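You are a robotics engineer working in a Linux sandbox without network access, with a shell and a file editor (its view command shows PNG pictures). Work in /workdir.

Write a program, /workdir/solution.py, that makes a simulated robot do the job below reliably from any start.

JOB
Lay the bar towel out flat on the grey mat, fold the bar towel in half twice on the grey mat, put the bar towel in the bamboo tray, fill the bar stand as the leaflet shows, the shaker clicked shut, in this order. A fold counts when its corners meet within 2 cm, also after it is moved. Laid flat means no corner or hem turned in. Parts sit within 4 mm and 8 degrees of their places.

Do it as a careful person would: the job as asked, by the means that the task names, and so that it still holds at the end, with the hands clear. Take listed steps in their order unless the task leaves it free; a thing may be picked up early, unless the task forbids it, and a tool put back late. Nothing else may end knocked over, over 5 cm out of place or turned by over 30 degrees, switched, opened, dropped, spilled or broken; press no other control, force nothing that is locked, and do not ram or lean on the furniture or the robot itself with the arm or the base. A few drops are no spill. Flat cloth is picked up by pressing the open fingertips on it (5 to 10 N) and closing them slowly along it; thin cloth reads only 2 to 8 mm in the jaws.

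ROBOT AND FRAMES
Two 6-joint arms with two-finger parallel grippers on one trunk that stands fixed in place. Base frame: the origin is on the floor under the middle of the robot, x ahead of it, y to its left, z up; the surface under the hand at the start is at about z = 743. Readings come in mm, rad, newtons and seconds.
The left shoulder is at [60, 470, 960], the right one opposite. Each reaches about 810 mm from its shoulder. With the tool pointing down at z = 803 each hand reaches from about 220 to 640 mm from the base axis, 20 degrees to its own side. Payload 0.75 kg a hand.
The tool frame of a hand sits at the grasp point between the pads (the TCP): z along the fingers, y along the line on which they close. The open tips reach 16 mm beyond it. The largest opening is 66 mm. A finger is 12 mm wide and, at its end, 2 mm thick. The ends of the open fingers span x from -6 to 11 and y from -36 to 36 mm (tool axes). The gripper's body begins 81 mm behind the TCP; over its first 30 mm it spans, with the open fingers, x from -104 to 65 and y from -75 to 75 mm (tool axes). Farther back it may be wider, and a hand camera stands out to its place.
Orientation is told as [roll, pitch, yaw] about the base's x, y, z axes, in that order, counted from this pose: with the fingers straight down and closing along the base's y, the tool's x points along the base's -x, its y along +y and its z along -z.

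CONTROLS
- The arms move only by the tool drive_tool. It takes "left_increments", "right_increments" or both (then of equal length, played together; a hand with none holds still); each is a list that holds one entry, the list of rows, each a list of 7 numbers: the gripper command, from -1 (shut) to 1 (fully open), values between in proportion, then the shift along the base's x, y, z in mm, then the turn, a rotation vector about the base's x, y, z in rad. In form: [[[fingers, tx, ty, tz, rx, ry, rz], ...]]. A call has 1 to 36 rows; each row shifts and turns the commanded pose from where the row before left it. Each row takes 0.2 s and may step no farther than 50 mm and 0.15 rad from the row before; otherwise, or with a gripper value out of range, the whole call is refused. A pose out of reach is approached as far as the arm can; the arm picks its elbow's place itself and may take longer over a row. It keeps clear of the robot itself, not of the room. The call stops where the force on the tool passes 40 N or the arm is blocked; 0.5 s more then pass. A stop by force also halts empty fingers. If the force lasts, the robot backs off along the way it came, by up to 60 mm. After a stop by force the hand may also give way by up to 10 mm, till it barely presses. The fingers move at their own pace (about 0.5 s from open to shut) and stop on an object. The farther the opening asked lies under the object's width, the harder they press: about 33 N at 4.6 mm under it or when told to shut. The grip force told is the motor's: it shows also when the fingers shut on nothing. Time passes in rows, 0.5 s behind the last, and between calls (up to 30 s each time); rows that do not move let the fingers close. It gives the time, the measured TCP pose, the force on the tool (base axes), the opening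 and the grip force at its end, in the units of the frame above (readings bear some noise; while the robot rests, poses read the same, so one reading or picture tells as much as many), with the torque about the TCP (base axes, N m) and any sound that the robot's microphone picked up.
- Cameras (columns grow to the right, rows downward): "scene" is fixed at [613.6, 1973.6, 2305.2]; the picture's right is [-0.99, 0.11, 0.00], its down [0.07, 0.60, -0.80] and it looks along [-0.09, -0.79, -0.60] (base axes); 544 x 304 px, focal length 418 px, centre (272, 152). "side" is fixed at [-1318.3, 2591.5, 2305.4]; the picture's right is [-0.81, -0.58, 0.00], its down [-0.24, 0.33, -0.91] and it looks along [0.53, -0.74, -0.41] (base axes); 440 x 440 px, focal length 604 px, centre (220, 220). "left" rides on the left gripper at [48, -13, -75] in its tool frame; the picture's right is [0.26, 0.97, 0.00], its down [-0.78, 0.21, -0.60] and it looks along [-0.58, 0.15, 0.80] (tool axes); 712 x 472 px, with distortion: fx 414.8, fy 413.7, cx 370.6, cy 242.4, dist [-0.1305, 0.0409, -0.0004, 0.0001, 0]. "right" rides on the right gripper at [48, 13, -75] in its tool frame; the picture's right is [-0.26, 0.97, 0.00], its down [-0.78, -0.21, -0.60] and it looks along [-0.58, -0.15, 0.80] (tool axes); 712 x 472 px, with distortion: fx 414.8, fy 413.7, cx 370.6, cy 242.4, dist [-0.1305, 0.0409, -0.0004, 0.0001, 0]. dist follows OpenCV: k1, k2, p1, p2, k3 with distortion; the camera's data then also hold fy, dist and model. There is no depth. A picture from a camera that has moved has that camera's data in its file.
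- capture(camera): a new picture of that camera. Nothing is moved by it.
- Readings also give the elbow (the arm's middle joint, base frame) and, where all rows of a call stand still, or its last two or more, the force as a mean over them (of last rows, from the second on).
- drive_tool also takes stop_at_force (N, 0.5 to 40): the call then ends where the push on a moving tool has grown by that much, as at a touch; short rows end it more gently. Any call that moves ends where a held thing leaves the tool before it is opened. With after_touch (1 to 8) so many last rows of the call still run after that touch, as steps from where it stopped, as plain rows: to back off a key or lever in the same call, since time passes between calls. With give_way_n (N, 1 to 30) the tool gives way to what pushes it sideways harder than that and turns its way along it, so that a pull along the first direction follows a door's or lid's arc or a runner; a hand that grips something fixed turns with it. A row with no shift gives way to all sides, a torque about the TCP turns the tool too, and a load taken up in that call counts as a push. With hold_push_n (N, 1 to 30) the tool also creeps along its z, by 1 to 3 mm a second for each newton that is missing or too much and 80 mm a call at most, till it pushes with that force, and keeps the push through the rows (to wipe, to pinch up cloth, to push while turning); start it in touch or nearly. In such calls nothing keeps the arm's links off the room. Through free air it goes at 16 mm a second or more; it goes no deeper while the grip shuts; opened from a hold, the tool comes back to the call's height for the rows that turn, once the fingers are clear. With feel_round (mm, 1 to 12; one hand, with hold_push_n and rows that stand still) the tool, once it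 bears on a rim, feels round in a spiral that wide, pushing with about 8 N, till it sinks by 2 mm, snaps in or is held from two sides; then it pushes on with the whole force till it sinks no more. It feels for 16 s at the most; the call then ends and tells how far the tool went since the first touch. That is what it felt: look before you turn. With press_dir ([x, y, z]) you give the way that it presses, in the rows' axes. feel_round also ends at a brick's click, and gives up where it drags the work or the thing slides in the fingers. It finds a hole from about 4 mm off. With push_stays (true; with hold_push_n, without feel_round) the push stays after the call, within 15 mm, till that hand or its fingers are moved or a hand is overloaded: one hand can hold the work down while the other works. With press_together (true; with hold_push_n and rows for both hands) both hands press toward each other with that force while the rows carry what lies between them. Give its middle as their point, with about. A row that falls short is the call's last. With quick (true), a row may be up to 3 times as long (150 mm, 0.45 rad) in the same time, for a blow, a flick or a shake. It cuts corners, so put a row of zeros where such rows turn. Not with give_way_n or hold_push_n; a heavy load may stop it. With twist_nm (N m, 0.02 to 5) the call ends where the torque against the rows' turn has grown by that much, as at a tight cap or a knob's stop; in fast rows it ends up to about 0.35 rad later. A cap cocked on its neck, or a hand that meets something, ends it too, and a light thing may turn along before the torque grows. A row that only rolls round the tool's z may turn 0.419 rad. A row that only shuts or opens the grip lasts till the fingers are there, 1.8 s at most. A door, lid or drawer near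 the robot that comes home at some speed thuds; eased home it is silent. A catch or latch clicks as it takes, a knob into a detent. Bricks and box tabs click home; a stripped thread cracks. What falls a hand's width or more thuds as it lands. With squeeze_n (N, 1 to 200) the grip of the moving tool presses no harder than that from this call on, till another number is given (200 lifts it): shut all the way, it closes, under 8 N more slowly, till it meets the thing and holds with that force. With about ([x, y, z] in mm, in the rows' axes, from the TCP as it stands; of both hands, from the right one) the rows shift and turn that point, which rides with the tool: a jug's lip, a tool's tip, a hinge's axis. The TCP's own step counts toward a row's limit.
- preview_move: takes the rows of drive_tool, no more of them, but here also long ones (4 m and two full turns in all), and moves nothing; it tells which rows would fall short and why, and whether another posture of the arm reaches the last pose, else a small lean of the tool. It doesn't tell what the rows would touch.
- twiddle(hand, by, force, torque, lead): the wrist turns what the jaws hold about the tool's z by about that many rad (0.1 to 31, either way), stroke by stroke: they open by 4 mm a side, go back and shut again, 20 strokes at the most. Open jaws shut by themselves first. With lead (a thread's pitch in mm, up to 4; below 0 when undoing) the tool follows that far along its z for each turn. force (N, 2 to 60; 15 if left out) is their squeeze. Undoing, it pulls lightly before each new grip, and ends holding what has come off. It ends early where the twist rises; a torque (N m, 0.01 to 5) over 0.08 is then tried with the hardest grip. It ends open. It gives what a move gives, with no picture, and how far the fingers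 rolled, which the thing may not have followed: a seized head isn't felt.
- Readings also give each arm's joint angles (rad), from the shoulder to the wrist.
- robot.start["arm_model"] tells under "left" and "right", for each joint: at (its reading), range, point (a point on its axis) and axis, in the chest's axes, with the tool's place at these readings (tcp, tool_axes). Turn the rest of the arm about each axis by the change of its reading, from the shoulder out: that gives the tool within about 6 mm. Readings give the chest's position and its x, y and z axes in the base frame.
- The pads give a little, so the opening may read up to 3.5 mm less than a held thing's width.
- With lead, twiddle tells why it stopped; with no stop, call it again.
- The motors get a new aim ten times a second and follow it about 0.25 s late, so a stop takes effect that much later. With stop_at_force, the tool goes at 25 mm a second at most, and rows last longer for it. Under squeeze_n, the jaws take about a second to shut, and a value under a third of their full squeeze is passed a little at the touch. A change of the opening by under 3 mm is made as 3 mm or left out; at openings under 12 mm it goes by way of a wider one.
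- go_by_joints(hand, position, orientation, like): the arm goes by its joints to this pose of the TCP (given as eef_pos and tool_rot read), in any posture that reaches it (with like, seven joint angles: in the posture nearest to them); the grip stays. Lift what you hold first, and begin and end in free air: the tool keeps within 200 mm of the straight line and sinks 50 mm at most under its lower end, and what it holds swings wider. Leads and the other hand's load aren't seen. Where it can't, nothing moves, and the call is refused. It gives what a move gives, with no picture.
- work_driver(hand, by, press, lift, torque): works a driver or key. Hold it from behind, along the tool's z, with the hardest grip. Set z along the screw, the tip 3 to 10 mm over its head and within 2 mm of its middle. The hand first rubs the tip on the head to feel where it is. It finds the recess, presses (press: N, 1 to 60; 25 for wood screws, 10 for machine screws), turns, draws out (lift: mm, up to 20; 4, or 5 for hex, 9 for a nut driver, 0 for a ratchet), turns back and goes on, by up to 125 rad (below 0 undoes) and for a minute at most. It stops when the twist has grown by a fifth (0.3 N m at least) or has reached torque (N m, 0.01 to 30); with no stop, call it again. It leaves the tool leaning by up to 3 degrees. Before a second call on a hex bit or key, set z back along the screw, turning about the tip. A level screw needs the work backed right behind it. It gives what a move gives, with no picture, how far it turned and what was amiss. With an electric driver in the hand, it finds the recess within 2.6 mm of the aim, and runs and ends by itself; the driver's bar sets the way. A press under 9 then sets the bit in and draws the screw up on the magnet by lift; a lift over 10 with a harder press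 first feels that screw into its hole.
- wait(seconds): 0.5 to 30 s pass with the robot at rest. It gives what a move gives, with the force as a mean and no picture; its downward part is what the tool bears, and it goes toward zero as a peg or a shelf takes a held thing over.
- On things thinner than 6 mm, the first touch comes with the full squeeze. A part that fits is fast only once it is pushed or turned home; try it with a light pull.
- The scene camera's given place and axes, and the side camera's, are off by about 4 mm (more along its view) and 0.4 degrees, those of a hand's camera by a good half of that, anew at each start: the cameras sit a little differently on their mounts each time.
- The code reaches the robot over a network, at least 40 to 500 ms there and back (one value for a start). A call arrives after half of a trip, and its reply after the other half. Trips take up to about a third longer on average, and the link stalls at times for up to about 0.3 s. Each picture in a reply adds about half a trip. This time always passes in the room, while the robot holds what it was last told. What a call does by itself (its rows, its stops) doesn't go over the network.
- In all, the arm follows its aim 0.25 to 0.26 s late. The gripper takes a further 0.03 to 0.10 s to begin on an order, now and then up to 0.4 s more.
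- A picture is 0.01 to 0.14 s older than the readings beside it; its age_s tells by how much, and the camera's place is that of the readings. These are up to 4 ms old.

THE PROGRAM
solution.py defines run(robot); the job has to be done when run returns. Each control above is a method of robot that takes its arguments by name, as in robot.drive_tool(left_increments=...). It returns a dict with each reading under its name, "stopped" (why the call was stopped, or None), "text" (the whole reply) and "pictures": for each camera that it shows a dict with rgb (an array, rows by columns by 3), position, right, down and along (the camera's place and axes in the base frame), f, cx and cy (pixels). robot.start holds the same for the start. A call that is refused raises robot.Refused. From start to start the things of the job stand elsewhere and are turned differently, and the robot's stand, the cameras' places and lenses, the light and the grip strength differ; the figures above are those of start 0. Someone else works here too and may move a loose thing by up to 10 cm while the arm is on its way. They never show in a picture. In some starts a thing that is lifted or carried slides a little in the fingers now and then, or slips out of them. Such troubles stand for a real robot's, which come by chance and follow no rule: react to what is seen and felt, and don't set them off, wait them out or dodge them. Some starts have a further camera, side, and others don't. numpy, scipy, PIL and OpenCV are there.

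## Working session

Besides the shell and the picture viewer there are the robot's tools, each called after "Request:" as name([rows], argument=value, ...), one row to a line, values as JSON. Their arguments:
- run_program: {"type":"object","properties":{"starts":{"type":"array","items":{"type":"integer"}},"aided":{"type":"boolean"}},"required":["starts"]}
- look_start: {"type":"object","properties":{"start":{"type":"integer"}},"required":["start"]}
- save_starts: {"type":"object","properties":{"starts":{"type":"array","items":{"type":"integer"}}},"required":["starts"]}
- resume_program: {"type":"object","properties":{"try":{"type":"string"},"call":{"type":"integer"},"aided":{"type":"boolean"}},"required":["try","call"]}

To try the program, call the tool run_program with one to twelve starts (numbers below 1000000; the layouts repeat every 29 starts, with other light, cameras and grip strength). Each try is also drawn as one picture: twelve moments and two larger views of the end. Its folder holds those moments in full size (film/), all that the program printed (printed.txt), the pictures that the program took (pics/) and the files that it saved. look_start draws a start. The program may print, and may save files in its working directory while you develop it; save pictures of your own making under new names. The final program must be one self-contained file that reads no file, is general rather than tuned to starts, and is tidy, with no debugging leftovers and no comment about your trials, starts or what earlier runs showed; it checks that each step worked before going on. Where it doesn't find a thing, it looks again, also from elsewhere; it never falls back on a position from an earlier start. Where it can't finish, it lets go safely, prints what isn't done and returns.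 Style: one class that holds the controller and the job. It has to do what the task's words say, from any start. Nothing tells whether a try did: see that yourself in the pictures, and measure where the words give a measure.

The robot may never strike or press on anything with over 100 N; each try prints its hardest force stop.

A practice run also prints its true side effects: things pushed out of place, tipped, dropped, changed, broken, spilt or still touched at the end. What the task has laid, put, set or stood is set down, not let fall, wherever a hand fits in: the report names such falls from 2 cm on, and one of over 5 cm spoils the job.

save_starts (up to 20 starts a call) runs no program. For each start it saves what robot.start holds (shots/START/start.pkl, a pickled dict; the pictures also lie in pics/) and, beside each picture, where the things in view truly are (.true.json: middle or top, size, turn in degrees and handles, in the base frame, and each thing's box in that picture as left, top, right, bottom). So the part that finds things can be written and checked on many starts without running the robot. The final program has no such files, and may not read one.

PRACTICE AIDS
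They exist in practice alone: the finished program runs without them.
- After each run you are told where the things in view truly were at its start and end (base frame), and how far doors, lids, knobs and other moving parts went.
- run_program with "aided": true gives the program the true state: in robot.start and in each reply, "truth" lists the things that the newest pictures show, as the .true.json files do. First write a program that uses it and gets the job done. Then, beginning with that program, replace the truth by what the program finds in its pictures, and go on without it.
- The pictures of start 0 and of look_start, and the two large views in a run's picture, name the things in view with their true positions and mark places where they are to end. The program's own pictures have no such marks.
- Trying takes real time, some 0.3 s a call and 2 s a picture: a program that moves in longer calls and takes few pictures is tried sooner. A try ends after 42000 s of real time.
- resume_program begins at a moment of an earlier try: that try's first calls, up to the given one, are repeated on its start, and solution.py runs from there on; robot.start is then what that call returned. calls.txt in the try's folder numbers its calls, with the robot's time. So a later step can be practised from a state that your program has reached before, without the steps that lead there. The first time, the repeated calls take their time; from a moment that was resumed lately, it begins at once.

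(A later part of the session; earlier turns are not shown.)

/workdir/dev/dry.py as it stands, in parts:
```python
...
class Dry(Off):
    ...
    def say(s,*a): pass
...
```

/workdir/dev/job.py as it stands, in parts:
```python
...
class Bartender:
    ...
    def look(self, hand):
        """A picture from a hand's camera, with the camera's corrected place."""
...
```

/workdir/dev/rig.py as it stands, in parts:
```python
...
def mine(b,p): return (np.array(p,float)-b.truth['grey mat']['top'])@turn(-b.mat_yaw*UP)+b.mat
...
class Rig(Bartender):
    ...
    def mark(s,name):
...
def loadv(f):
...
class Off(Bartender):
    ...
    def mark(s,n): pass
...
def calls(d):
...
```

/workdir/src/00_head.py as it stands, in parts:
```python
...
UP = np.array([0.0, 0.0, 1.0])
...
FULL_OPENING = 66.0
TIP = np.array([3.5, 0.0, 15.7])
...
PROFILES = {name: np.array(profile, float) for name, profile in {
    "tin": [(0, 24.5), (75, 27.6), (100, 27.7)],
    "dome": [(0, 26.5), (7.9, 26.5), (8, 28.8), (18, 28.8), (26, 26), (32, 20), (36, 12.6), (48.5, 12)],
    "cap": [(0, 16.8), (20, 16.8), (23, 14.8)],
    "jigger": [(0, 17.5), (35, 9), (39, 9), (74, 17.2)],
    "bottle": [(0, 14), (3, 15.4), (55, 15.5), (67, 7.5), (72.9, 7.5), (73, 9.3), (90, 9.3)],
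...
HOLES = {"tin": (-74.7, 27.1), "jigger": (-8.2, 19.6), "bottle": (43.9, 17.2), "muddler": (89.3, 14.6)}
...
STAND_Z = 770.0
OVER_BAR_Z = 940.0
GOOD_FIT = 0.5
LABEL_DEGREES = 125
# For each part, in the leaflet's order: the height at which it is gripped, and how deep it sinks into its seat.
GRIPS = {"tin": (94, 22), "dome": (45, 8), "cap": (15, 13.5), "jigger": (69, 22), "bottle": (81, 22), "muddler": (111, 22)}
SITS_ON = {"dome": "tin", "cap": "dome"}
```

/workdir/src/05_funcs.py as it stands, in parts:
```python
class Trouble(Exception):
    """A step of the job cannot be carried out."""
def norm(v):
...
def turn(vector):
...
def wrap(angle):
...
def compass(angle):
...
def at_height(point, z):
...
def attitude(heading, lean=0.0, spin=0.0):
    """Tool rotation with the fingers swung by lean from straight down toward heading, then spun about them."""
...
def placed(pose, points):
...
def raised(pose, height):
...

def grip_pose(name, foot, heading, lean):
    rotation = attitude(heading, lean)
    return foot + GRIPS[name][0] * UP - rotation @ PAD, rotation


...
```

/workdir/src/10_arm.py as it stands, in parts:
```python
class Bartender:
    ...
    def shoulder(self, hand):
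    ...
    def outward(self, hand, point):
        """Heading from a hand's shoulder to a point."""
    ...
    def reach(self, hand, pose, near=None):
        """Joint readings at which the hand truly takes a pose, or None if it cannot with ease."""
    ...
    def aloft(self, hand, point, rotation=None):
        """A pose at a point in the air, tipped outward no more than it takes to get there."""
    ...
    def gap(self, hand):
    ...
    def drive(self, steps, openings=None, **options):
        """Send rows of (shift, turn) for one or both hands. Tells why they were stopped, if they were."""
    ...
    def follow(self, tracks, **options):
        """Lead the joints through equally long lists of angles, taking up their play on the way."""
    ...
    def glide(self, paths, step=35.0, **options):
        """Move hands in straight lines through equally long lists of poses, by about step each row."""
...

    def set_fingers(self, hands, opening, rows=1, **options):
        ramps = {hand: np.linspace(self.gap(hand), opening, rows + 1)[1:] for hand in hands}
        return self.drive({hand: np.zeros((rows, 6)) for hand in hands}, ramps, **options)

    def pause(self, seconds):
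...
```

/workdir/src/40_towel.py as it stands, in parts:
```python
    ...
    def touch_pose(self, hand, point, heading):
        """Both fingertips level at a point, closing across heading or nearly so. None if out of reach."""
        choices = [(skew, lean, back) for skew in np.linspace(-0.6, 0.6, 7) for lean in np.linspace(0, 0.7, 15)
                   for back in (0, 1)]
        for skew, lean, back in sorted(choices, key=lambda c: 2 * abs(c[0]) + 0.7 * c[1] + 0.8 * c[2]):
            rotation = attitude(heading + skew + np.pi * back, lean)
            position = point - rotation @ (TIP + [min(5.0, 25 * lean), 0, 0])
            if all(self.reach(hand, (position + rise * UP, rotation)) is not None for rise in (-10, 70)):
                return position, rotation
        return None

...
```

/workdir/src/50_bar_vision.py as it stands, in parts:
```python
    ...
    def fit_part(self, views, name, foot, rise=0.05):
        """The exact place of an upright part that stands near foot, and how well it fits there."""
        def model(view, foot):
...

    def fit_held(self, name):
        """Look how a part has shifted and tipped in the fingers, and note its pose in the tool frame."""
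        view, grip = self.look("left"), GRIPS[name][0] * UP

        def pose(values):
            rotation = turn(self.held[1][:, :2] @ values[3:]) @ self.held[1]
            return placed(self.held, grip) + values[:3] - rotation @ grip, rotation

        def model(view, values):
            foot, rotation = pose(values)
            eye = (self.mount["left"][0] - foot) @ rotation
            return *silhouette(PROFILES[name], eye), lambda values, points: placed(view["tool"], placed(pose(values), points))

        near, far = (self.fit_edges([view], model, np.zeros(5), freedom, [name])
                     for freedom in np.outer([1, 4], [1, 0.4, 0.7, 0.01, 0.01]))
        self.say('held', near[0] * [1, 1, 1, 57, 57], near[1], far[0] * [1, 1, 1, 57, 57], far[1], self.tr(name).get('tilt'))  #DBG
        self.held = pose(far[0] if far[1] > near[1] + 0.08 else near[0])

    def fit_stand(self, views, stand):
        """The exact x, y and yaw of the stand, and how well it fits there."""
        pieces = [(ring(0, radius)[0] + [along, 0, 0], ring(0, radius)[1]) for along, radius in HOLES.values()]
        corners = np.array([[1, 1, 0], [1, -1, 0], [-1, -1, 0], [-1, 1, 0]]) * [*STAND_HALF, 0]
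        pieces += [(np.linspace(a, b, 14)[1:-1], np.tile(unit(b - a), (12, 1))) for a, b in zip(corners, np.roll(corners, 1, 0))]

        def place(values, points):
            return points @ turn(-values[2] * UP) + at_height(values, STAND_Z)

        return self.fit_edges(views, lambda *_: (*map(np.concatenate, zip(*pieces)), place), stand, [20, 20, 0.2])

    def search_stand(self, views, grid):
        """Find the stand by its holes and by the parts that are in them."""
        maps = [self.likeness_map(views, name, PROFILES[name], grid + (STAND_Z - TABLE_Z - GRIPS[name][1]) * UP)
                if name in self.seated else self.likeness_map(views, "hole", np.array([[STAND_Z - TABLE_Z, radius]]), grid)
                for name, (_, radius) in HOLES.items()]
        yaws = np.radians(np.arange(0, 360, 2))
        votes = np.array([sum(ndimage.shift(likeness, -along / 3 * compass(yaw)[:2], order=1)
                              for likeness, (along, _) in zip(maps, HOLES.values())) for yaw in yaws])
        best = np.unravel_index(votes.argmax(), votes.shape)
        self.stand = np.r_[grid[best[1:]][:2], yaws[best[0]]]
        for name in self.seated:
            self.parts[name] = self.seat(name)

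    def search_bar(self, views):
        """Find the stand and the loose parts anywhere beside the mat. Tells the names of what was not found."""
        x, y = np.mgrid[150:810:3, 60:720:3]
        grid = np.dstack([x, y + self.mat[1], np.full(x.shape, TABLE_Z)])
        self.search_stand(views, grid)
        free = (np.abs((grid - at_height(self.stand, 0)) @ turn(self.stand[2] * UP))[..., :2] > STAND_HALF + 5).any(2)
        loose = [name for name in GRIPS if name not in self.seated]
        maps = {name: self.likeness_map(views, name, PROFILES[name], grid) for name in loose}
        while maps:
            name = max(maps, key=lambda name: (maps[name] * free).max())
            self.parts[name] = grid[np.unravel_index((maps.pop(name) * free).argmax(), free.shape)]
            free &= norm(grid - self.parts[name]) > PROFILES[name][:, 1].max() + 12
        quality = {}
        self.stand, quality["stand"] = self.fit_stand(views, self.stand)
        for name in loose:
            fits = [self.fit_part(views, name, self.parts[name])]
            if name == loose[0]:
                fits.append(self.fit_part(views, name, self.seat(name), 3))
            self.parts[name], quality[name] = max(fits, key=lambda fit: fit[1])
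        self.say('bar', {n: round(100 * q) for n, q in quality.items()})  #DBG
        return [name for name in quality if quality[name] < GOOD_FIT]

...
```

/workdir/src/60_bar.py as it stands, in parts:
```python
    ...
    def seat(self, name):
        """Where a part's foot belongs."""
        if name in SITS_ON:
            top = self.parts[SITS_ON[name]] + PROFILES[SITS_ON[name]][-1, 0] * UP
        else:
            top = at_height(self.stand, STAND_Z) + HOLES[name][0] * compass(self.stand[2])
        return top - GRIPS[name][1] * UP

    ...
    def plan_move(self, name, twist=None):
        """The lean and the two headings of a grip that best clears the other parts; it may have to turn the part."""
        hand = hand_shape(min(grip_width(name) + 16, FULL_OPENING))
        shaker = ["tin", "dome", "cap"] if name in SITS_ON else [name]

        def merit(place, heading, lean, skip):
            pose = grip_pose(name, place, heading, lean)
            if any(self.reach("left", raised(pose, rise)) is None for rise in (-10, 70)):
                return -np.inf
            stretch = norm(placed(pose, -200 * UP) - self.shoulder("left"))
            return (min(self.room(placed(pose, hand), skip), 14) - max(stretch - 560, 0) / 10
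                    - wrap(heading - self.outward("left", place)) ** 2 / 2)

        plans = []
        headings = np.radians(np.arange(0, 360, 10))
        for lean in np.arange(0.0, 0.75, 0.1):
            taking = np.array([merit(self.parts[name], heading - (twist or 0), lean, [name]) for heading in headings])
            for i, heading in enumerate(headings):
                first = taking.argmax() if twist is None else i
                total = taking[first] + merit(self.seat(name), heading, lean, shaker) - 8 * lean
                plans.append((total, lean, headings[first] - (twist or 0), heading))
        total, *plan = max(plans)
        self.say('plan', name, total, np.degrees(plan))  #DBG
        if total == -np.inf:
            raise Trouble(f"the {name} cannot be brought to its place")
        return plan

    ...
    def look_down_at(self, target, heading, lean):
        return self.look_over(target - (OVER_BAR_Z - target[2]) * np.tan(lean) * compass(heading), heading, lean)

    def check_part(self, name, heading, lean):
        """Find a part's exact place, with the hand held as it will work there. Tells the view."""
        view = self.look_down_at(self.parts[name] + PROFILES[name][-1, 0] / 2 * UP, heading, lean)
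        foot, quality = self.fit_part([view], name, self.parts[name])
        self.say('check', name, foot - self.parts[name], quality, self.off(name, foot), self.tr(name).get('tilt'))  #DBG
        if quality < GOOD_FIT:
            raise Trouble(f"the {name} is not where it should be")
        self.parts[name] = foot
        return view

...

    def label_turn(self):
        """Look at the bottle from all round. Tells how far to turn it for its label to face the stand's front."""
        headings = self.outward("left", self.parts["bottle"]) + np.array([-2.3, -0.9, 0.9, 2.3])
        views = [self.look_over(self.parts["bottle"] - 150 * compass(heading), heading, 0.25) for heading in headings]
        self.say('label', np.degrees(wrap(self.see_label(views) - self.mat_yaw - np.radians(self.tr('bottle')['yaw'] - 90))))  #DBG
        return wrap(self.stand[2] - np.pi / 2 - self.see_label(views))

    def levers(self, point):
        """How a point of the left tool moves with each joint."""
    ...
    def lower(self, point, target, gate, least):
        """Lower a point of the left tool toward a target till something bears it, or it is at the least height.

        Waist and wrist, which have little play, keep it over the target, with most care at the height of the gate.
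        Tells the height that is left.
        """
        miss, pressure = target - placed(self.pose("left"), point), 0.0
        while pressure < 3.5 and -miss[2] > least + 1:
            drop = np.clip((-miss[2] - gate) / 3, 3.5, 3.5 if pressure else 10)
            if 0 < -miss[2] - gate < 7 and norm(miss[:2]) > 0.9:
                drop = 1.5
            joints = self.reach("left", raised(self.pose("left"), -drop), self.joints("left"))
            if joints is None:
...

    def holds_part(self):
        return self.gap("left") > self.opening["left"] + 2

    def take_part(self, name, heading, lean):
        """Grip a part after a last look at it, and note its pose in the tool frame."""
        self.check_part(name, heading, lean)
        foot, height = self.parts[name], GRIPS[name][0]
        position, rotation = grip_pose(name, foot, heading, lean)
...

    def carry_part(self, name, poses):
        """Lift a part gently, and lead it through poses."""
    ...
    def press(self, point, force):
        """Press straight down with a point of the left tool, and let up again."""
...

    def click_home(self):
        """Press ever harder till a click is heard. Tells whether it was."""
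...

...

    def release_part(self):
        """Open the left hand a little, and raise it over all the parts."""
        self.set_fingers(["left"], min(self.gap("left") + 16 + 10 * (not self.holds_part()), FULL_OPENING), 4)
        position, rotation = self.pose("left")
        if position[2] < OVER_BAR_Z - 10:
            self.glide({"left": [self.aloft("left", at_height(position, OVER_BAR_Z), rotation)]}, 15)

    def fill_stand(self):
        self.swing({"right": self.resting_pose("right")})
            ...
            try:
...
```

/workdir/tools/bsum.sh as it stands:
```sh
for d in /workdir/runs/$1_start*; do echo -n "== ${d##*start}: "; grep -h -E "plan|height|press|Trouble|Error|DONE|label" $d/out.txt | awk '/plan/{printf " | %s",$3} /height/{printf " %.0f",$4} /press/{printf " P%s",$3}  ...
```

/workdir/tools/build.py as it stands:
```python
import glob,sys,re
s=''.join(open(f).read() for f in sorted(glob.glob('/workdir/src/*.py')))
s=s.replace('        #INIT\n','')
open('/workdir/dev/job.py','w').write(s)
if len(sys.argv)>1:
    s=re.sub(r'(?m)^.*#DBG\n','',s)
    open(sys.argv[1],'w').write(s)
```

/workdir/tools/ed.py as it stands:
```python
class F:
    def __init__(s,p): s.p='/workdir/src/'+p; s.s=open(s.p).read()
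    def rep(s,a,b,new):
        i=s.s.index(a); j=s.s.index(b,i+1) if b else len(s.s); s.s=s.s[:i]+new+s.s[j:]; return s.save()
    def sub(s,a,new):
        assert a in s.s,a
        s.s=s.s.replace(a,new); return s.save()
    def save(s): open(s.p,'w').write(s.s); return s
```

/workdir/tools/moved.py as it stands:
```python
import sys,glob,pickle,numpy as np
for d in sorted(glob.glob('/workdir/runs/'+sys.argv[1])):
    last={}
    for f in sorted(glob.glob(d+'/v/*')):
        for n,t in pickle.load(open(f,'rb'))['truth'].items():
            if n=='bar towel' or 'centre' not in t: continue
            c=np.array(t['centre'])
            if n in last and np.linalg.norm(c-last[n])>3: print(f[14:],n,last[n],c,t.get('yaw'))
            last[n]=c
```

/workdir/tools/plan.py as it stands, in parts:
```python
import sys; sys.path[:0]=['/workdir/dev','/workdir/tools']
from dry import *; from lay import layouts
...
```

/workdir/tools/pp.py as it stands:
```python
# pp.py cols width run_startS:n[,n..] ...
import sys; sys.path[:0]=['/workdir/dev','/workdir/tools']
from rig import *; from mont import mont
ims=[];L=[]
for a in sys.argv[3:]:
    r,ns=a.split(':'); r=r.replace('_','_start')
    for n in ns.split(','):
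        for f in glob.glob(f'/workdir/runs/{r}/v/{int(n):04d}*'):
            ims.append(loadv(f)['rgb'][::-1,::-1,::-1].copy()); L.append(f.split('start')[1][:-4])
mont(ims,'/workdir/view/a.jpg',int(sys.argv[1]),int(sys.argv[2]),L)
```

```bash
cd /workdir && cat > /tmp/e.py <<'EOF'
import sys; sys.path.insert(0,'/workdir/tools')
from ed import F
f=F('50_bar_vision.py')
f.sub('"""The exact x, y and yaw of the stand, and how well it fits there."""','"""The exact x, y, z and yaw of the stand\'s top, and how well it fits there."""')
f.sub('points @ turn(-values[2] * UP) + at_height(values, STAND_Z)','points @ turn(-values[3] * UP) + values[:3]')
f.sub('stand, [20, 20, 0.2])','stand, [20, 20, 1, 0.2])')
f.sub('np.r_[grid[best[1:]][:2], yaws[best[0]]]','np.r_[grid[best[1:]][:2], STAND_Z, yaws[best[0]]]')
f.sub('(grid - at_height(self.stand, 0)) @ turn(self.stand[2] * UP)','(grid - self.stand[:3]) @ turn(self.stand[3] * UP)')
f.rep('    def fit_held(','        def model(view, values):\n            foot, rotation = pose','''    def fit_held(self, name, knocked):
        """Look how a part has shifted and tipped in the fingers, and note its pose in the tool frame."""
        view, grip = self.look("left"), GRIPS[name][0] * UP
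        pivots = np.array([[0, 1, 0], np.cross([0, 1, 0], self.held[1][:, 2])])

        def pose(values):
            rotation = turn(values[3:] @ pivots) @ self.held[1]
            return placed(self.held, grip) + values[:3] - rotation @ grip, rotation

''')
f.sub('[1, 0.4, 0.7, 0.01, 0.01]','[1, 0.4, 0.7, 0.015, 0.006]').sub('far[1] > near[1] + 0.08 else','far[1] > near[1] + (-0.08 if knocked else 0.08) else')
F('10_arm.py').sub('''    def set_fingers(self, hands, opening, rows=1, **options):
        ramps = {hand: np.linspace(self.gap(hand), opening, rows + 1)[1:] for hand in hands}
        return self.drive({hand: np.zeros((rows, 6)) for hand in hands}, ramps, **options)
''','''    def set_fingers(self, hands, opening, rows):
        for _ in range(2):
            ramps = {hand: np.linspace(self.gap(hand), opening, rows + 1)[1:] for hand in hands}
            if not self.drive({hand: np.zeros((rows, 6)) for hand in hands}, ramps):
                return
''')
F('05_funcs.py').sub('''def grip_pose(''','''def lowest_tip(lean):
    """The point in the tool frame with which leaning fingers touch a level surface."""
    return TIP + [min(5.0, 25 * lean), 0, 0]


def grip_pose(''')
F('40_towel.py').sub('rotation @ (TIP + [min(5.0, 25 * lean), 0, 0])','rotation @ lowest_tip(lean)')
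F('00_head.py').sub('GOOD_FIT = 0.5\n','GOOD_FIT = 0.5\nTOUCH_FORCE = 6.0\n')
f=F('60_bar.py')
f.sub('at_height(self.stand, STAND_Z) + HOLES[name][0] * compass(self.stand[2])','self.stand[:3] + HOLES[name][0] * compass(self.stand[3])')
f.sub('wrap(self.stand[2] - np.pi / 2','wrap(self.stand[3] - np.pi / 2')
f.rep('        def merit(','        plans = []','''        def merit(place, heading, lean, skip):
            pose = grip_pose(name, place, heading, lean)
            postures = [self.reach("left", raised(pose, rise)) for rise in (-10, 30, 70)]
            if any(joints is None or abs(joints[5]) > 2.8 for joints in postures) or np.ptp(postures, axis=0).max() > 1:
                return -np.inf
            room, stretch = self.room(placed(pose, hand), skip), norm(placed(pose, -200 * UP) - self.shoulder("left"))
            return (min(room, 14) + min(room, 30) / 8 - max(stretch - 560, 0) / 10
                    - wrap(heading - self.outward("left", place)) ** 2 / 2)

''')
f.sub('target - (OVER_BAR_Z - target[2]) * np.tan(lean) * compass(heading), heading, lean)','target - (30 + (OVER_BAR_Z - target[2]) * np.tan(lean)) * compass(heading), heading, lean)')
f.rep('    def check_part(','    def label_turn(','''    def check_part(self, name, view):
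        foot, quality = self.fit_part([view], name, self.parts[name])
        self.say('check', name, foot - self.parts[name], quality, self.off(name, foot), self.tr(name).get('tilt'))  #DBG
        if quality < GOOD_FIT:
            raise Trouble(f"the {name} is not where it should be")
        self.parts[name] = foot

    def check_stand(self, name, heading, lean):
        """Find the stand's exact place, with the hand held as it will work at a part's seat. Tells the view."""
        view = self.look_down_at(at_height(self.seat(name), STAND_Z), heading, lean)
        stand, quality = self.fit_stand([view], self.stand)
        self.say('stand', (stand - self.stand) * [1, 1, 1, 100], stand[2], quality)  #DBG
        if quality < GOOD_FIT:
            raise Trouble("the stand is not where it was")
        for seated in self.seated:
            self.parts[seated] = self.parts[seated] + (stand - self.stand)[:3]
        self.stand = stand
        return view

''')
f.rep('        miss, pressure = target','    def holds_part(','''        for _ in range(40):
            miss = target - placed(self.pose("left"), point)
            self.say('   lower', -miss, 0, self.force('left'))  #DBG
            if self.force("left")[2] > TOUCH_FORCE or -miss[2] < least + 1:
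                break
            drop = np.clip((-miss[2] - gate) / 3, 3.5, 10)
            if 0 < -miss[2] - gate < 7 and norm(miss[:2]) > 0.9:
                drop = 1.5
            joints = self.reach("left", raised(self.pose("left"), -drop), self.joints("left"))
            if joints is None:
                raise Trouble("the left hand is at the end of its reach")
            joints += np.linalg.pinv(self.levers(point)[:, :2].T * [1, 0, 0, 0, 1, 0]) @ (0.7 * miss[:2])
            if self.follow({"left": [joints]}):
                raise Trouble("the left hand was stopped on its way down")
        return -miss[2]

''')
f.sub('''        self.check_part(name, heading, lean)
        foot, height''','''        self.check_part(name, self.look_down_at(self.parts[name] + GRIPS[name][0] / 2 * UP, heading, lean))
        foot, height''')
f.rep('    def click_home(','    def release_part(','''    def click_home(self, point):
        """Press ever harder with a point of the left tool till a click is heard. Tells whether it was."""
        for force in (10, 17, 23, 28, 33):
            if not self.clicks:
                self.press(point, force)
        return self.clicks > 0

    def close_cap(self, heading, lean):
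        """Press the cap home with the shut fingertips, as it would slide in a grip."""
        top, rotation, tip = self.parts["cap"] + PROFILES["cap"][-1, 0] * UP, attitude(heading, lean), lowest_tip(lean)
        self.set_fingers(["left"], 0, 3)
        self.glide({"left": [(top + 20 * UP - rotation @ tip, rotation)]}, 10)
        done = abs(self.lower(tip, top, 0, -10)) < 7 and self.click_home(tip)
        self.clear_hand()
        if not done:
            raise Trouble("the cap does not click shut")

    def set_down(self, name, place, depth, rotation, knocked):
        """Lower a held part, upright, to a place at some depth under a rim. Tells the height that is left."""
        self.glide({"left": [(place + (depth + 32) * UP - rotation @ self.held[0], rotation)]}, 15)
        self.fit_held(name, knocked)
        if name != "cap":
            rotation = turn(np.cross(rotation @ self.held[1][:, 2], UP)) @ rotation
        self.glide({"left": [(place + (depth + 20) * UP - rotation @ self.held[0], rotation)]}, 15)
        return self.lower(self.held[0], place, depth, -12)

    def insert(self, name, rotation):
        """Set a held part into its seat; where it meets the rim, lift it and try a little aside."""
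        depth, self.clicks = GRIPS[name][1], 0
        for n, aside in enumerate(((0, 0), (0, 0), (-2, 0), (2, 0), (0, 2), (0, -2))):
            place = self.seat(name) + at_height(rotation[:, :2] @ aside, 0)
            height = self.set_down(name, place, depth, rotation, n > 0)
            self.say('height', n, height, self.clicks)  #DBG
            if not self.holds_part():
                break
            if height < 6 and (name != "dome" or self.click_home(self.held[0])):
                return
        raise Trouble(f"the {name} did not go into its place")

    def put_back(self, name, route):
        nearest = np.argmin([norm((pose[0] - self.pose("left")[0])[:2]) for pose in route])
        if nearest:
            self.carry_part(name, route[nearest::-1])
        self.set_down(name, self.parts[name], 0, route[0][1], True)

    def move_part(self, name):
        """Bring a part to its seat, and see that it is there. If it does not go in, it is put back."""
        lean, first, last = self.plan_move(name, self.label_turn() if name == "bottle" else None)
        view = self.check_stand(name, last, lean)
        if name in SITS_ON:
            self.check_part(SITS_ON[name], view)
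        self.take_part(name, first, lean)
        self.mark('held' + name)  #DBG
        route = self.route(name, lean, first, last)
        try:
            self.carry_part(name, route)
            self.insert(name, attitude(last, lean))
        except Trouble:
            if self.holds_part():
                self.put_back(name, route)
            raise
        self.release_part()
        self.parts[name] = self.seat(name)
        if name in HOLES:
            self.check_part(name, self.check_stand(name, last, lean))
            if norm((self.parts[name] - self.seat(name))[:2]) > 5:
                raise Trouble(f"the {name} does not sit in its hole")
        elif not self.clicks:
            self.close_cap(last, lean)
        self.seated.append(name)

    def clear_hand(self):
        """Raise the left hand over all the parts."""
        position, rotation = self.pose("left")
        if position[2] < OVER_BAR_Z - 10:
            self.glide({"left": [self.aloft("left", at_height(position, OVER_BAR_Z), rotation)]}, 15)

''')
f.rep('    def release_part(','    def fill_stand(','''    def release_part(self):
        self.set_fingers(["left"], min(self.gap("left") + 16 + 10 * (not self.holds_part()), FULL_OPENING), 4)
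        self.clear_hand()

''')
EOF
python3 /tmp/e.py && python3 tools/build.py && cat tools/plan.py dev/dry.py
```

```text
import sys; sys.path[:0]=['/workdir/dev','/workdir/tools']
from dry import *; from lay import layouts
for s,T in layouts().items():
    if 'cap' not in T: continue
    b=Dry('/workdir/runs/030_start9'); b.error={h:np.zeros(15) for h in HANDS}
    b.parts={n:at_height(T[n]['centre'],740) for n in PROFILES}; b.stand=np.r_[T['stand']['centre'][:2],np.radians(T['stand']['yaw'])]
    o=[];t=time.time()
    for n in GRIPS:
        try:
            lean,h0,h1=b.plan_move(n,wrap(b.stand[2]-np.radians(T['bottle']['yaw'])) if n=='bottle' else None)
            H=hand_shape(min(grip_width(n)+16,66)); sk=['tin','dome','cap'] if n in SITS_ON else [n]
            o.append(f"{n[:3]} l{lean:.1f} {np.degrees(wrap(h0-b.outward('left',b.parts[n]))):.0f}>{np.degrees(wrap(h1-b.outward('left',b.seat(n)))):.0f} c{min(20,b.room(placed(grip_pose(n,b.parts[n],h0,lean),H),[n])):.0f},{min(20,b.room(placed(grip_pose(n,b.seat(n),h1,lean),H),sk)):.0f}".replace(' c20,20','').replace(' l0.0',''))
        except Trouble as e: o.append(n+' FAIL')
        b.parts[n]=b.seat(n)
    print(s,round(time.time()-t),' | '.join(o))
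from rig import *
class Dry(Off):
    def __init__(s,f='/workdir/runs/018_start0',mat=None):
        super().__init__(f); s.inset={}
        if mat: s.mat=at_height(mat,743)
        s.q={h:s.reach(h,s.resting_pose(h)) for h in HANDS}; s.rows=0
    def joints(s,h): return s.q[h]
    def gap(s,h): return max(3,s.opening[h])
    def force(s,h): return np.zeros(3)
    def say(s,*a): pass
    def follow(s,tracks,**o):
        for h,t in tracks.items():
            d=np.abs(np.diff(np.r_[[s.q[h]],t],axis=0)).max()
            if d>0.45: print('jump',h,round(d,2),s.pose(h)[0])
            s.q[h]=t[-1]
        s.rows+=len(t)
    def drive(s,steps,openings=None,**o):
        for h,t in steps.items():
            p,R=s.pose(h); q=s.reach(h,(p+t[:,:3].sum(0),R),s.q[h])
            if q is None: print('edge',h,p+t[:,:3].sum(0))
            else: s.q[h]=q
            if openings and h in openings: s.opening[h]=np.broadcast_to(openings[h],len(t))[-1]
MATS=([456,-30],[456,20],[406,-80],[406,20])
```

```bash
cd /workdir && cat > /tmp/e.py <<'EOF'
import sys; sys.path.insert(0,'/workdir/tools')
from ed import F
F('50_bar_vision.py').sub('if name == loose[0]:','if name == loose[0] and fits[0][1] < GOOD_FIT + 0.15:')
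EOF
python3 /tmp/e.py && python3 tools/build.py; sed -i "s/\[:2\],np.radians(T\['stand'\]/[:2],770,np.radians(T['stand']/; s/b.stand\[2\]/b.stand[3]/" tools/plan.py; python3 tools/plan.py | cut -c1-190 | grep -E "FAIL|c[0-9],|,[0-9] |l0.[5-7]"
```

```text
8 8 tin -13>-4 | dom -32>-4 | cap -92>-4 c9,20 | jig -0>-156 c20,14 | bot l0.4 -124>52 c20,12 | mud l0.6 18>12
19 10 tin l0.2 -0>2 | dom l0.2 10>2 | cap l0.2 99>2 c6,20 | jig -1>-42 c20,17 | bot 2>-47 | mud 1>-51
```

Request:
run_program(starts=[3,8,9,12,15], aided=true)

```text
start 3: the program ran to its end; ended at 495 s after 268 calls; force stops 0; side effects: none; picture: runs/038_start3/film.png
truly, at the start (base frame, mm): bar towel middle [665.0, -371.0, 761.0], its own corners [[697.0, -425.0, 742.0], [770.0, -352.0, 757.0], [742.0, -324.0, 757.0], [605.0, -469.0, 741.0]], 20% lying open; grey mat top [456.0, -30.0, 743.0], turned -90.0 degrees; towel tray top [378.0, -436.0, 746.0], turned -92.0 degrees; bamboo bar stand middle [557.0, 428.0, 755.0], turned -5.0 degrees; gold shaker tin middle [366.0, 462.0, 790.0], turned -98.0 degrees; gold jigger middle [291.0, 447.0, 777.0], turned -27.0 degrees; small bitters bottle middle [355.0, 279.0, 785.0], turned -124.0 degrees; wooden muddler middle [297.0, 386.0, 802.0], turned -73.0 degrees; gold strainer dome middle [438.0, 319.0, 764.0], turned -104.0 degrees; gold shaker cap middle [544.0, 309.0, 751.0], turned 163.0 degrees; bamboo tray middle [378.0, -436.0, 751.0], turned -92.0 degrees
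truly, at the end (base frame, mm): bar towel middle [665.0, -371.0, 761.0], its own corners [[697.0, -425.0, 742.0], [770.0, -352.0, 757.0], [742.0, -324.0, 757.0], [605.0, -469.0, 741.0]], 20% lying open; grey mat top [456.0, -30.0, 743.0], turned -90.0 degrees; towel tray top [378.0, -436.0, 746.0], turned -92.0 degrees; bamboo bar stand middle [557.0, 428.0, 755.0], turned -5.0 degrees; gold shaker tin middle [484.0, 435.0, 798.0], turned -99.0 degrees; gold jigger middle [547.0, 428.0, 785.0], turned -127.0 degrees; small bitters bottle middle [601.0, 422.0, 793.0], turned -4.0 degrees; wooden muddler middle [645.0, 420.0, 810.0], turned -53.0 degrees; gold strainer dome middle [484.0, 435.0, 865.0], turned -44.0 degrees; gold shaker cap middle [484.0, 435.0, 887.0], turned -172.0 degrees; bamboo tray middle [378.0, -436.0, 751.0], turned -92.0 degrees; leaflet middle [818.0, 262.0, 873.0], turned -87.0 degrees

start 8: the program ran to its end; ended at 697 s after 406 calls; force stops 0; side effects: none; picture: runs/038_start8/film.png
truly, at the start (base frame, mm): bar towel middle [627.0, -422.0, 761.0], its own corners [[629.0, -484.0, 741.0], [732.0, -465.0, 750.0], [615.0, -340.0, 744.0], [592.0, -467.0, 741.0]], 18% lying open; grey mat top [456.0, -30.0, 743.0], turned -90.0 degrees; towel tray top [404.0, -452.0, 746.0], turned -91.0 degrees; bamboo bar stand middle [592.0, 238.0, 755.0], turned -8.0 degrees; gold shaker tin middle [385.0, 305.0, 790.0], turned -3.0 degrees; gold jigger middle [288.0, 280.0, 777.0], turned 5.0 degrees; small bitters bottle middle [445.0, 404.0, 785.0], turned -172.0 degrees; wooden muddler middle [355.0, 376.0, 802.0], turned -86.0 degrees; gold strainer dome middle [325.0, 478.0, 764.0], turned 13.0 degrees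; gold shaker cap middle [478.0, 338.0, 751.0], turned 125.0 degrees; bamboo tray middle [404.0, -452.0, 751.0], turned -91.0 degrees
truly, at the end (base frame, mm): bar towel middle [627.0, -422.0, 761.0], its own corners [[629.0, -484.0, 741.0], [732.0, -465.0, 750.0], [615.0, -340.0, 744.0], [592.0, -467.0, 741.0]], 18% lying open; grey mat top [456.0, -30.0, 743.0], turned -90.0 degrees; towel tray top [404.0, -452.0, 746.0], turned -91.0 degrees; bamboo bar stand middle [591.0, 238.0, 755.0], turned -8.0 degrees; gold shaker tin middle [517.0, 248.0, 798.0], turned 7.0 degrees; gold jigger middle [584.0, 239.0, 785.0], turned -48.0 degrees; small bitters bottle middle [634.0, 231.0, 793.0], turned -6.0 degrees; wooden muddler middle [306.0, 379.0, 752.0], turned -81.0 degrees; gold strainer dome middle [517.0, 248.0, 865.0], turned 13.0 degrees; gold shaker cap middle [517.0, 248.0, 887.0], turned -159.0 degrees; bamboo tray middle [404.0, -452.0, 751.0], turned -91.0 degrees

start 9: the program ran to its end; ended at 670 s after 380 calls; force stops 0; side effects: none; picture: runs/038_start9/film.png
truly, at the start (base frame, mm): bar towel middle [655.0, -443.0, 762.0], its own corners [[687.0, -516.0, 741.0], [755.0, -463.0, 749.0], [722.0, -380.0, 741.0], [576.0, -517.0, 741.0]], 20% lying open; grey mat top [456.0, -30.0, 743.0], turned -90.0 degrees; towel tray top [390.0, -433.0, 746.0], turned -93.0 degrees; bamboo bar stand middle [623.0, 327.0, 755.0], turned -71.0 degrees; gold shaker tin middle [477.0, 483.0, 790.0], turned 171.0 degrees; gold jigger middle [407.0, 300.0, 777.0], turned -139.0 degrees; small bitters bottle middle [298.0, 330.0, 785.0], turned -141.0 degrees; wooden muddler middle [306.0, 410.0, 802.0], turned -61.0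 degrees; gold strainer dome middle [427.0, 388.0, 764.0], turned 90.0 degrees; gold shaker cap middle [484.0, 257.0, 751.0], turned 93.0 degrees; bamboo tray middle [390.0, -433.0, 751.0], turned -93.0 degrees
truly, at the end (base frame, mm): bar towel middle [655.0, -443.0, 762.0], its own corners [[687.0, -516.0, 741.0], [755.0, -463.0, 749.0], [722.0, -380.0, 741.0], [576.0, -517.0, 741.0]], 20% lying open; grey mat top [456.0, -30.0, 743.0], turned -90.0 degrees; towel tray top [390.0, -433.0, 746.0], turned -93.0 degrees; bamboo bar stand middle [624.0, 327.0, 755.0], turned -71.0 degrees; gold shaker tin middle [600.0, 397.0, 798.0], turned 161.0 degrees; gold jigger middle [623.0, 336.0, 785.0], turned -35.0 degrees; small bitters bottle middle [639.0, 286.0, 793.0], turned -72.0 degrees; wooden muddler middle [654.0, 244.0, 810.0], turned -81.0 degrees; gold strainer dome middle [600.0, 397.0, 865.0], turned 114.0 degrees; gold shaker cap middle [600.0, 397.0, 887.0], turned 113.0 degrees; bamboo tray middle [390.0, -433.0, 751.0], turned -93.0 degrees; leaflet middle [830.0, 338.0, 873.0], turned -90.0 degrees

start 12: the program ran to its end; ended at 378 s after 266 calls; force stops 0; side effects: none; picture: runs/038_start12/film.png
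truly, at the start (base frame, mm): bar towel middle [618.0, -342.0, 762.0], its own corners [[626.0, -412.0, 741.0], [721.0, -370.0, 745.0], [711.0, -289.0, 757.0], [519.0, -365.0, 741.0]], 18% lying open; grey mat top [406.0, 20.0, 743.0], turned -90.0 degrees; towel tray top [343.0, -411.0, 746.0], turned -89.0 degrees; bamboo bar stand middle [589.0, 363.0, 755.0], turned -87.0 degrees; gold shaker tin middle [474.0, 308.0, 790.0], turned -176.0 degrees; gold jigger middle [275.0, 578.0, 777.0], turned 95.0 degrees; small bitters bottle middle [359.0, 334.0, 785.0], turned 52.0 degrees; wooden muddler middle [289.0, 446.0, 802.0], turned -124.0 degrees; gold strainer dome middle [389.0, 466.0, 764.0], turned 32.0 degrees; gold shaker cap middle [304.0, 512.0, 751.0], turned -111.0 degrees
truly, at the end (base frame, mm): bar towel middle [618.0, -342.0, 762.0], its own corners [[626.0, -412.0, 741.0], [721.0, -370.0, 745.0], [711.0, -289.0, 757.0], [519.0, -365.0, 741.0]], 18% lying open; grey mat top [406.0, 20.0, 743.0], turned -90.0 degrees; towel tray top [343.0, -411.0, 746.0], turned -89.0 degrees; bamboo bar stand middle [589.0, 363.0, 755.0], turned -87.0 degrees; gold shaker tin middle [587.0, 437.0, 798.0], turned -155.0 degrees; gold jigger middle [591.0, 372.0, 785.0], turned 162.0 degrees; small bitters bottle middle [591.0, 319.0, 793.0], turned -88.0 degrees; wooden muddler middle [594.0, 274.0, 810.0], turned 174.0 degrees; gold strainer dome middle [587.0, 437.0, 865.0], turned 22.0 degrees; gold shaker cap middle [587.0, 437.0, 887.0], turned -47.0 degrees; leaflet middle [772.0, 330.0, 873.0], turned -88.0 degrees; bamboo tray middle [343.0, -411.0, 751.0], turned -89.0 degrees

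start 15: the program ran to its end; ended at 490 s after 334 calls; force stops 0; side effects: none; picture: runs/038_start15/film.png
truly, at the start (base frame, mm): bar towel middle [577.0, -488.0, 761.0], its own corners [[611.0, -560.0, 741.0], [681.0, -503.0, 741.0], [658.0, -450.0, 742.0], [511.0, -578.0, 741.0]], 20% lying open; grey mat top [406.0, -80.0, 743.0], turned -90.0 degrees; towel tray top [356.0, -472.0, 746.0], turned -91.0 degrees; bamboo bar stand middle [551.0, 321.0, 755.0], turned -87.0 degrees; gold shaker tin middle [409.0, 382.0, 790.0], turned -158.0 degrees; gold jigger middle [336.0, 318.0, 777.0], turned 172.0 degrees; small bitters bottle middle [276.0, 428.0, 785.0], turned -103.0 degrees; wooden muddler middle [407.0, 236.0, 802.0], turned -87.0 degrees; gold strainer dome middle [340.0, 218.0, 764.0], turned 91.0 degrees; bamboo tray middle [356.0, -472.0, 751.0], turned -91.0 degrees
truly, at the end (base frame, mm): bar towel middle [577.0, -488.0, 761.0], its own corners [[611.0, -560.0, 741.0], [681.0, -503.0, 741.0], [658.0, -450.0, 742.0], [511.0, -578.0, 741.0]], 20% lying open; grey mat top [406.0, -80.0, 743.0], turned -90.0 degrees; towel tray top [356.0, -472.0, 746.0], turned -91.0 degrees; bamboo bar stand middle [551.0, 321.0, 755.0], turned -87.0 degrees; gold shaker tin middle [549.0, 395.0, 798.0], turned -159.0 degrees; gold jigger middle [551.0, 330.0, 785.0], turned -66.0 degrees; small bitters bottle middle [555.0, 276.0, 793.0], turned -86.0 degrees; wooden muddler middle [557.0, 232.0, 810.0], turned -137.0 degrees; gold strainer dome middle [549.0, 395.0, 865.0], turned 69.0 degrees; leaflet middle [766.0, 184.0, 873.0], turned -90.0 degrees; bamboo tray middle [356.0, -472.0, 751.0], turned -91.0 degrees
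```

```bash
cd /workdir; bash tools/bsum.sh 038; grep -h " stand " runs/038_start{8,9}/out.txt | cut -c1-60 | paste - - 
```

```text
== 12:  | tin 3 | dome 2 P10 | cap 1 P10 P17 | jigger 2 L-0 | bottle 1 | muddler 0 <[266] DONE -1.0>
== 15:  | tin <[74] Trouble: the fingers missed the tin None [405.2 389.6 840.4]> | tin 2 | dome 0 | cap 3 P10 | jigger 23 3 L0 | bottle <[250] Trouble: the bottle slipped or was stopped on its way stopped in row 8 (left hand): the held thing left the tool; the commanded pose is now the measured one [270.8 > L0 | bottle 2 | muddler 2 <[334] DONE 1.0>
== 3:  | tin 2 | dome 3 P10 | cap 2 P10 | jigger 2 L-1 | bottle 2 | muddler 3 <[268] DONE 1.0>
== 8:  | tin 1 | dome 2 P10 | cap 1 P10 | jigger 5 L-1 | bottle 1 | muddler <[239] Trouble: the stand is not where it was None [523.2 248.1 938.2]> | muddler <[250] Trouble: the stand is not where it was None [518.7 247.1 943.3]> | muddler <[261] Trouble: the stand is not where it was None [523.3 246.  941.2]> | muddler <[272] Trouble: the stand is not where it was None [518.8 245.  942.6]> | muddler 24 24 24 24 24 24 <[367] Trouble: the muddler did not go into its place None [366.9 366.6 851.7]> | muddler <[379] Trouble: the stand is not where it was None [519.3 247.6 943.9]> | muddler <[392] Trouble: the muddler is not where it should be None [112.  283.2 938.1]> | muddler <[405] Trouble: the muddler is not where it should be None [115.  282.4 936.7]> <    raise Trouble(f"the {name} is not where it should be")> <job.Trouble: the muddler is not where it should be>
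== 9:  | tin 2 | dome <[108] Trouble: the dome slipped or was stopped on its way stopped in row 14 (left hand): the held thing left the tool; the commanded pose is now the measured one [440.8 3> | dome <[133] Trouble: the dome slipped or was stopped on its way stopped in row 14 (left hand): the held thing left the tool; the commanded pose is now the measured one [419.3 3> | dome 2 P10 | cap 2 P10 | jigger 20 -0 L-1 | bottle 1 <[295] Trouble: the bottle does not sit in its hole None [597.8 314.5 937. ]> L1 | bottle 1 | muddler 3 <[380] DONE -1.0>
[64] stand [ 0.8  0.8  0.3 -0.2] 771.36 1.0	[97] stand [ 1.1 -1.1 -0.1  0.1] 771.29 0.98
[99] stand [-0.7 -0.  -0.3  0.1] 770.96 0.98	[126] stand [ 0.6 -0.4  0.9 -0.2] 771.82 0.98
[163] stand [-0.1  0.2 -0.5  0.2] 771.36 1.0	[194] stand [-0.3 -0.6  0.2 -0.3] 771.58 0.98
[204] stand [-0.5  1.9 -0.8  0.9] 770.82 0.98	[237] stand [ 1.2 -0.6  0.5 -0.1] 771.35 0.92
[239] stand [0. 0. 0. 0.] 771.35 0.0	[239] Trouble: the stand is not where it was None [523.2 248
[250] stand [0. 0. 0. 0.] 772.31 0.0	[250] Trouble: the stand is not where it was None [518.7 247
[261] stand [0. 0. 0. 0.] 771.6 0.0	[261] Trouble: the stand is not where it was None [523.3 246
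[272] stand [0. 0. 0. 0.] 770.97 0.0	[272] Trouble: the stand is not where it was None [518.8 245
[283] stand [ 1.1  2.1  0.3 -0.2] 770.75 0.8	[379] stand [0. 0. 0. 0.] 772.22 0.0
[379] Trouble: the stand is not where it was None [519.3 247	[390] stand [ 2.3  2.4 -0.1 -0.7] 770.88 0.68
[403] stand [ 2.2  2.2 -0.3 -0.8] 771.68 0.57	[64] stand [-0.1 -0.6  0.6 -0.4] 770.23 1.0
[95] stand [ 1.7  0.  -0.2  0.6] 769.98 0.99	[97] stand [ 0.2  0.1  0.1 -0.1] 770.09 1.0
[120] stand [-0.2 -0.6  1.   0.1] 770.01 1.0	[145] stand [-1.1 -0.7  0.5 -0.3] 769.39 1.0
[174] stand [2.2 0.2 0.  0.8] 769.43 1.0	[211] stand [-0.2  1.6  1.1 -1. ] 770.5 0.95
[255] stand [-0.3  0.1  0.1  0.6] 770.62 0.97	[265] stand [ 0.5 -1.5 -0.6 -0. ] 770.06 0.98
[295] stand [ 1.2 -0.6 -0.1  0.2] 769.91 0.96	[314] stand [ 1.7 -0.3 -0.5  0.4] 770.36 0.94
[347] stand [ 0.9 -0.8 -0.2  0. ] 770.18 0.93	[349] stand [-0.8  1.2 -0.8 -0.2] 769.39 0.95
[380] stand [ 1.3 -0.7  0.5  0.3] 769.85 0.96	
```

```bash
cd /workdir && grep -h -B1 "left the tool" runs/038_*/moves.txt | cut -c1-130; python3 tools/moved.py '038_start9' | grep -E "dome|bottle" | cut -c1-200;  python3 tools/moved.py '038_start15' | grep -E "tin|bottle" | cut -c1-200; grep -E "plan|grip|check" runs/038_start9/out.txt | sed -n 5,14p; grep -E "check bottle" runs/038_start9/out.txt; python3 - <<'EOF'
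import sys; sys.path[:0]=['/workdir/dev']
from rig import *
for c in calls('/workdir/runs/038_start9'):
    if c[0] in(107,108,132,133): print(c[0],c[3]['left_grasp_force'],c[3].get('heard'))
EOF
```

```text
249 drive_tool {} t 362.7 real 2 ('l', 5, [276.6, 423.5, 829.6], [0.4, 0.0, 0.8], 18.4)  
250 drive_tool {} t 365.4 real 3 ('l', 12, [276.2, 423.7, 903.7], [0.0, 0.9, 0.1], 8.6) stopped in row 8 (left hand): the held thi
--
107 drive_tool {} t 180.5 real 2 ('l', 5, [430.2, 390.3, 791.8], [0.8, 0.1, 3.2], 25.3)  
108 drive_tool {} t 184.6 real 4 ('l', 14, [430.3, 390.7, 925.5], [-0.3, 0.3, 0.1], 15.7) stopped in row 14 (left hand): the held 
--
130 drive_tool {} t 236.2 real 1 ('l', 1, [404.9, 334.8, 791.1], [-1.2, 0.7, 1.7], 40.6)  
131 drive_tool {} t 238.1 real 2 ('l', 5, [404.7, 334.7, 792.0], [-0.3, -0.3, 0.9], 30.7) stopped in row 2 (left hand): the held t
132 drive_tool {} t 240.0 real 2 ('l', 5, [404.5, 335.0, 792.1], [0.2, -0.8, 0.6], 25.6)  
133 drive_tool {} t 244.1 real 4 ('l', 14, [408.9, 333.5, 928.6], [0.8, -0.4, 0.2], 14.4) stopped in row 14 (left hand): the held 
038_start9/v/0112_left.pkl gold strainer dome [427. 388. 764.] [406. 334. 764.] 97.0
038_start9/v/0137_left.pkl gold strainer dome [406. 334. 764.] [461. 349. 764.] 104.0
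038_start9/v/0160_left.pkl gold strainer dome [461. 349. 764.] [598. 398. 897.] 114.0
038_start9/v/0174_left.pkl gold strainer dome [598. 398. 897.] [599. 397. 865.] 114.0
038_start9/v/0279_left.pkl small bitters bottle [298. 330. 785.] [639. 285. 844.] -72.0
038_start9/v/0295_left.pkl small bitters bottle [639. 285. 844.] [639. 286. 793.] -73.0
038_start9/v/0329_left.pkl small bitters bottle [639. 286. 793.] [640. 285. 845.] -71.0
038_start9/v/0347_left.pkl small bitters bottle [640. 285. 845.] [639. 286. 793.] -72.0
038_start15/v/0078_left.pkl gold shaker tin [409. 382. 790.] [453. 410. 790.] -160.0
038_start15/v/0101_left.pkl gold shaker tin [453. 410. 790.] [548. 397. 851.] -159.0
038_start15/v/0119_left.pkl gold shaker tin [548. 397. 851.] [548. 395. 798.] -159.0
038_start15/v/0284_left.pkl small bitters bottle [277. 429. 785.] [556. 275. 844.] -87.0
038_start15/v/0302_left.pkl small bitters bottle [556. 275. 844.] [555. 276. 793.] -86.0
[95] plan dome 34.7 [  5.7 350.  350. ]
[97] check tin [-0.7  0.2  0. ] 0.62 [-0.5 -0.4  0.4] 0
[99] check dome [ 1.8 -0.2  0. ] 1.0 [0.8 0.1 0.3] 0
[107] grip 25.3 24.05
[118] plan dome 33.97 [  5.7 270.  350. ]
[120] check tin [2.5 0.8 0. ] 0.71 [-1.6 -0.6  1. ] 0
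[122] check dome [-0.1  0.2 -0. ] 0.95 [-0.7  0.2  0.3] 0
[132] grip 25.6 24.05
[143] plan dome 34.7 [  5.7 340.  350. ]
[145] check tin [3.  0.9 0. ] 0.7 [-2.1 -0.5  0.5] 0
[267] check bottle [0.1 0.7 0. ] 0.82 [-0.2  0.2  0. ] 0
[295] check bottle [ 7.8 -2.7  0. ] 0.61 [ 7.3 -3.2  0.1] 0
[316] check bottle [ 1.3 -0.3 -0. ] 0.55 [-0.6  0.2  0.9] 0
[347] check bottle [0.7 0.2 0. ] 0.52 [ 0.9 -0.6  0.4] 0
107 32.7 None
108 0.0 thud
132 30.9 None
133 0.1 thud
```

```bash
cd /workdir && sed -n '/^\[283\]/,/^\[367\]/p' runs/038_start8/out.txt | grep -v lower | cut -c1-120; cat > /tmp/t5.py <<'EOF'
import sys; sys.path[:0]=['/workdir/dev','/workdir/tools']
from rig import *
d='runs/038_start8'; b=Off(glob.glob(d+'/state_*heldmuddler.pkl')[0]); st=b.tr('stand')
print(b.seat('muddler'), mine(b,st['centre'])+89.3*compass(np.radians(st['yaw'])+b.mat_yaw), b.stand, st)
for l in open(d+'/out.txt'):
    w=l.split()
    if w[1:2]==['held'] and int(w[0][1:-1])>283:
        v=loadv(f'{d}/v/{int(w[0][1:-1]):04d}_left.pkl'); b.truth=v['truth']; b.look=lambda h:v; b.say=lambda *a:0; b.fit_held('muddler',v['n']>300)
        print(v['n'],placed(v['tool'],placed(b.held,62.5*UP))-mine(b,b.tr('muddler')['centre']),np.degrees(v['tool'][1]@b.held[1][:,2])[:2],b.tr('muddler').get('tilt'))
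EOF
python3 /tmp/t5.py; python3 tools/pp.py 3 500 038_8:239,283,297
```

```text
[283] stand [ 1.1  2.1  0.3 -0.2] 770.75 0.8
[285] check muddler [2.3 0.7 0. ] 0.9 [ 1.1 -0.4  0.5] 0
[294] grip 20.2 22.0
[294] MARK heldmuddler t 505.3
[298] held [-0.8  0.3 -1.3  0.5 -0. ] 0.61 [ 0.3  0.  -3.   3.5 -0.8] 0.8 2
[305] height 0 24.22 0
[307] held [ 0.1  0.2 -0.5  0.7  0.3] 0.9 [-0.2 -0.  -0.3  2.8  0.2] 0.94 2
[315] height 1 24.25 0
[317] held [-0.2 -0.1 -0.   0.1 -0. ] 0.93 [-0.4  0.   0.2  1.2 -0.4] 0.9 1
[325] height 2 24.24 0
[327] held [-0.1  0.1 -0.2  0.2  0.1] 0.8 [-0.1  0.1 -0.2  0.9  0.2] 0.82 1
[335] height 3 24.07 0
[337] held [-0.2  0.2 -0.   0.1  0.2] 0.78 [-0.8  0.2  0.8  0.9  0.5] 0.81 1
[344] height 4 23.97 0
[346] held [-0.   0.1 -0.3  0.4  0.3] 0.85 [-0.2 -0.  -0.1  1.   0.6] 0.86 2
[354] height 5 23.99 0
[358] held [-0.2 -0.1  0.1 -0.1 -0.1] 0.96 [-0.3 -0.   0.2 -0.4 -0.1] 0.9 3
[691.2 218.9 748.8] [690.2 216.8 755. ] [602.8 232.1 770.8   6.1] {'name': 'bamboo bar stand', 'centre': [591.0, 238.0, 755.0], 'size': [220.0, 80.0, 30.0], 'yaw': -8.0, 'tilt': 0, 'foot_top_z': [740.0, 770.0]}
298 [-6.3  0.9  3.9] [5.2 0.7] 2
307 [-8.1  2.7  3.8] [ 8.8 -0.6] 2
317 [-8.   2.2  3.9] [10.  -0.9] 1
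327 [-10.4   3.    4.2] [10.6 -1.2] 1
337 [-9.4  2.7  4.9] [10.9 -2.3] 1
346 [-10.4   3.6   4.3] [12. -3.] 2
358 [-10.9  -4.5   3.8] [11.8  3.7] 3
```

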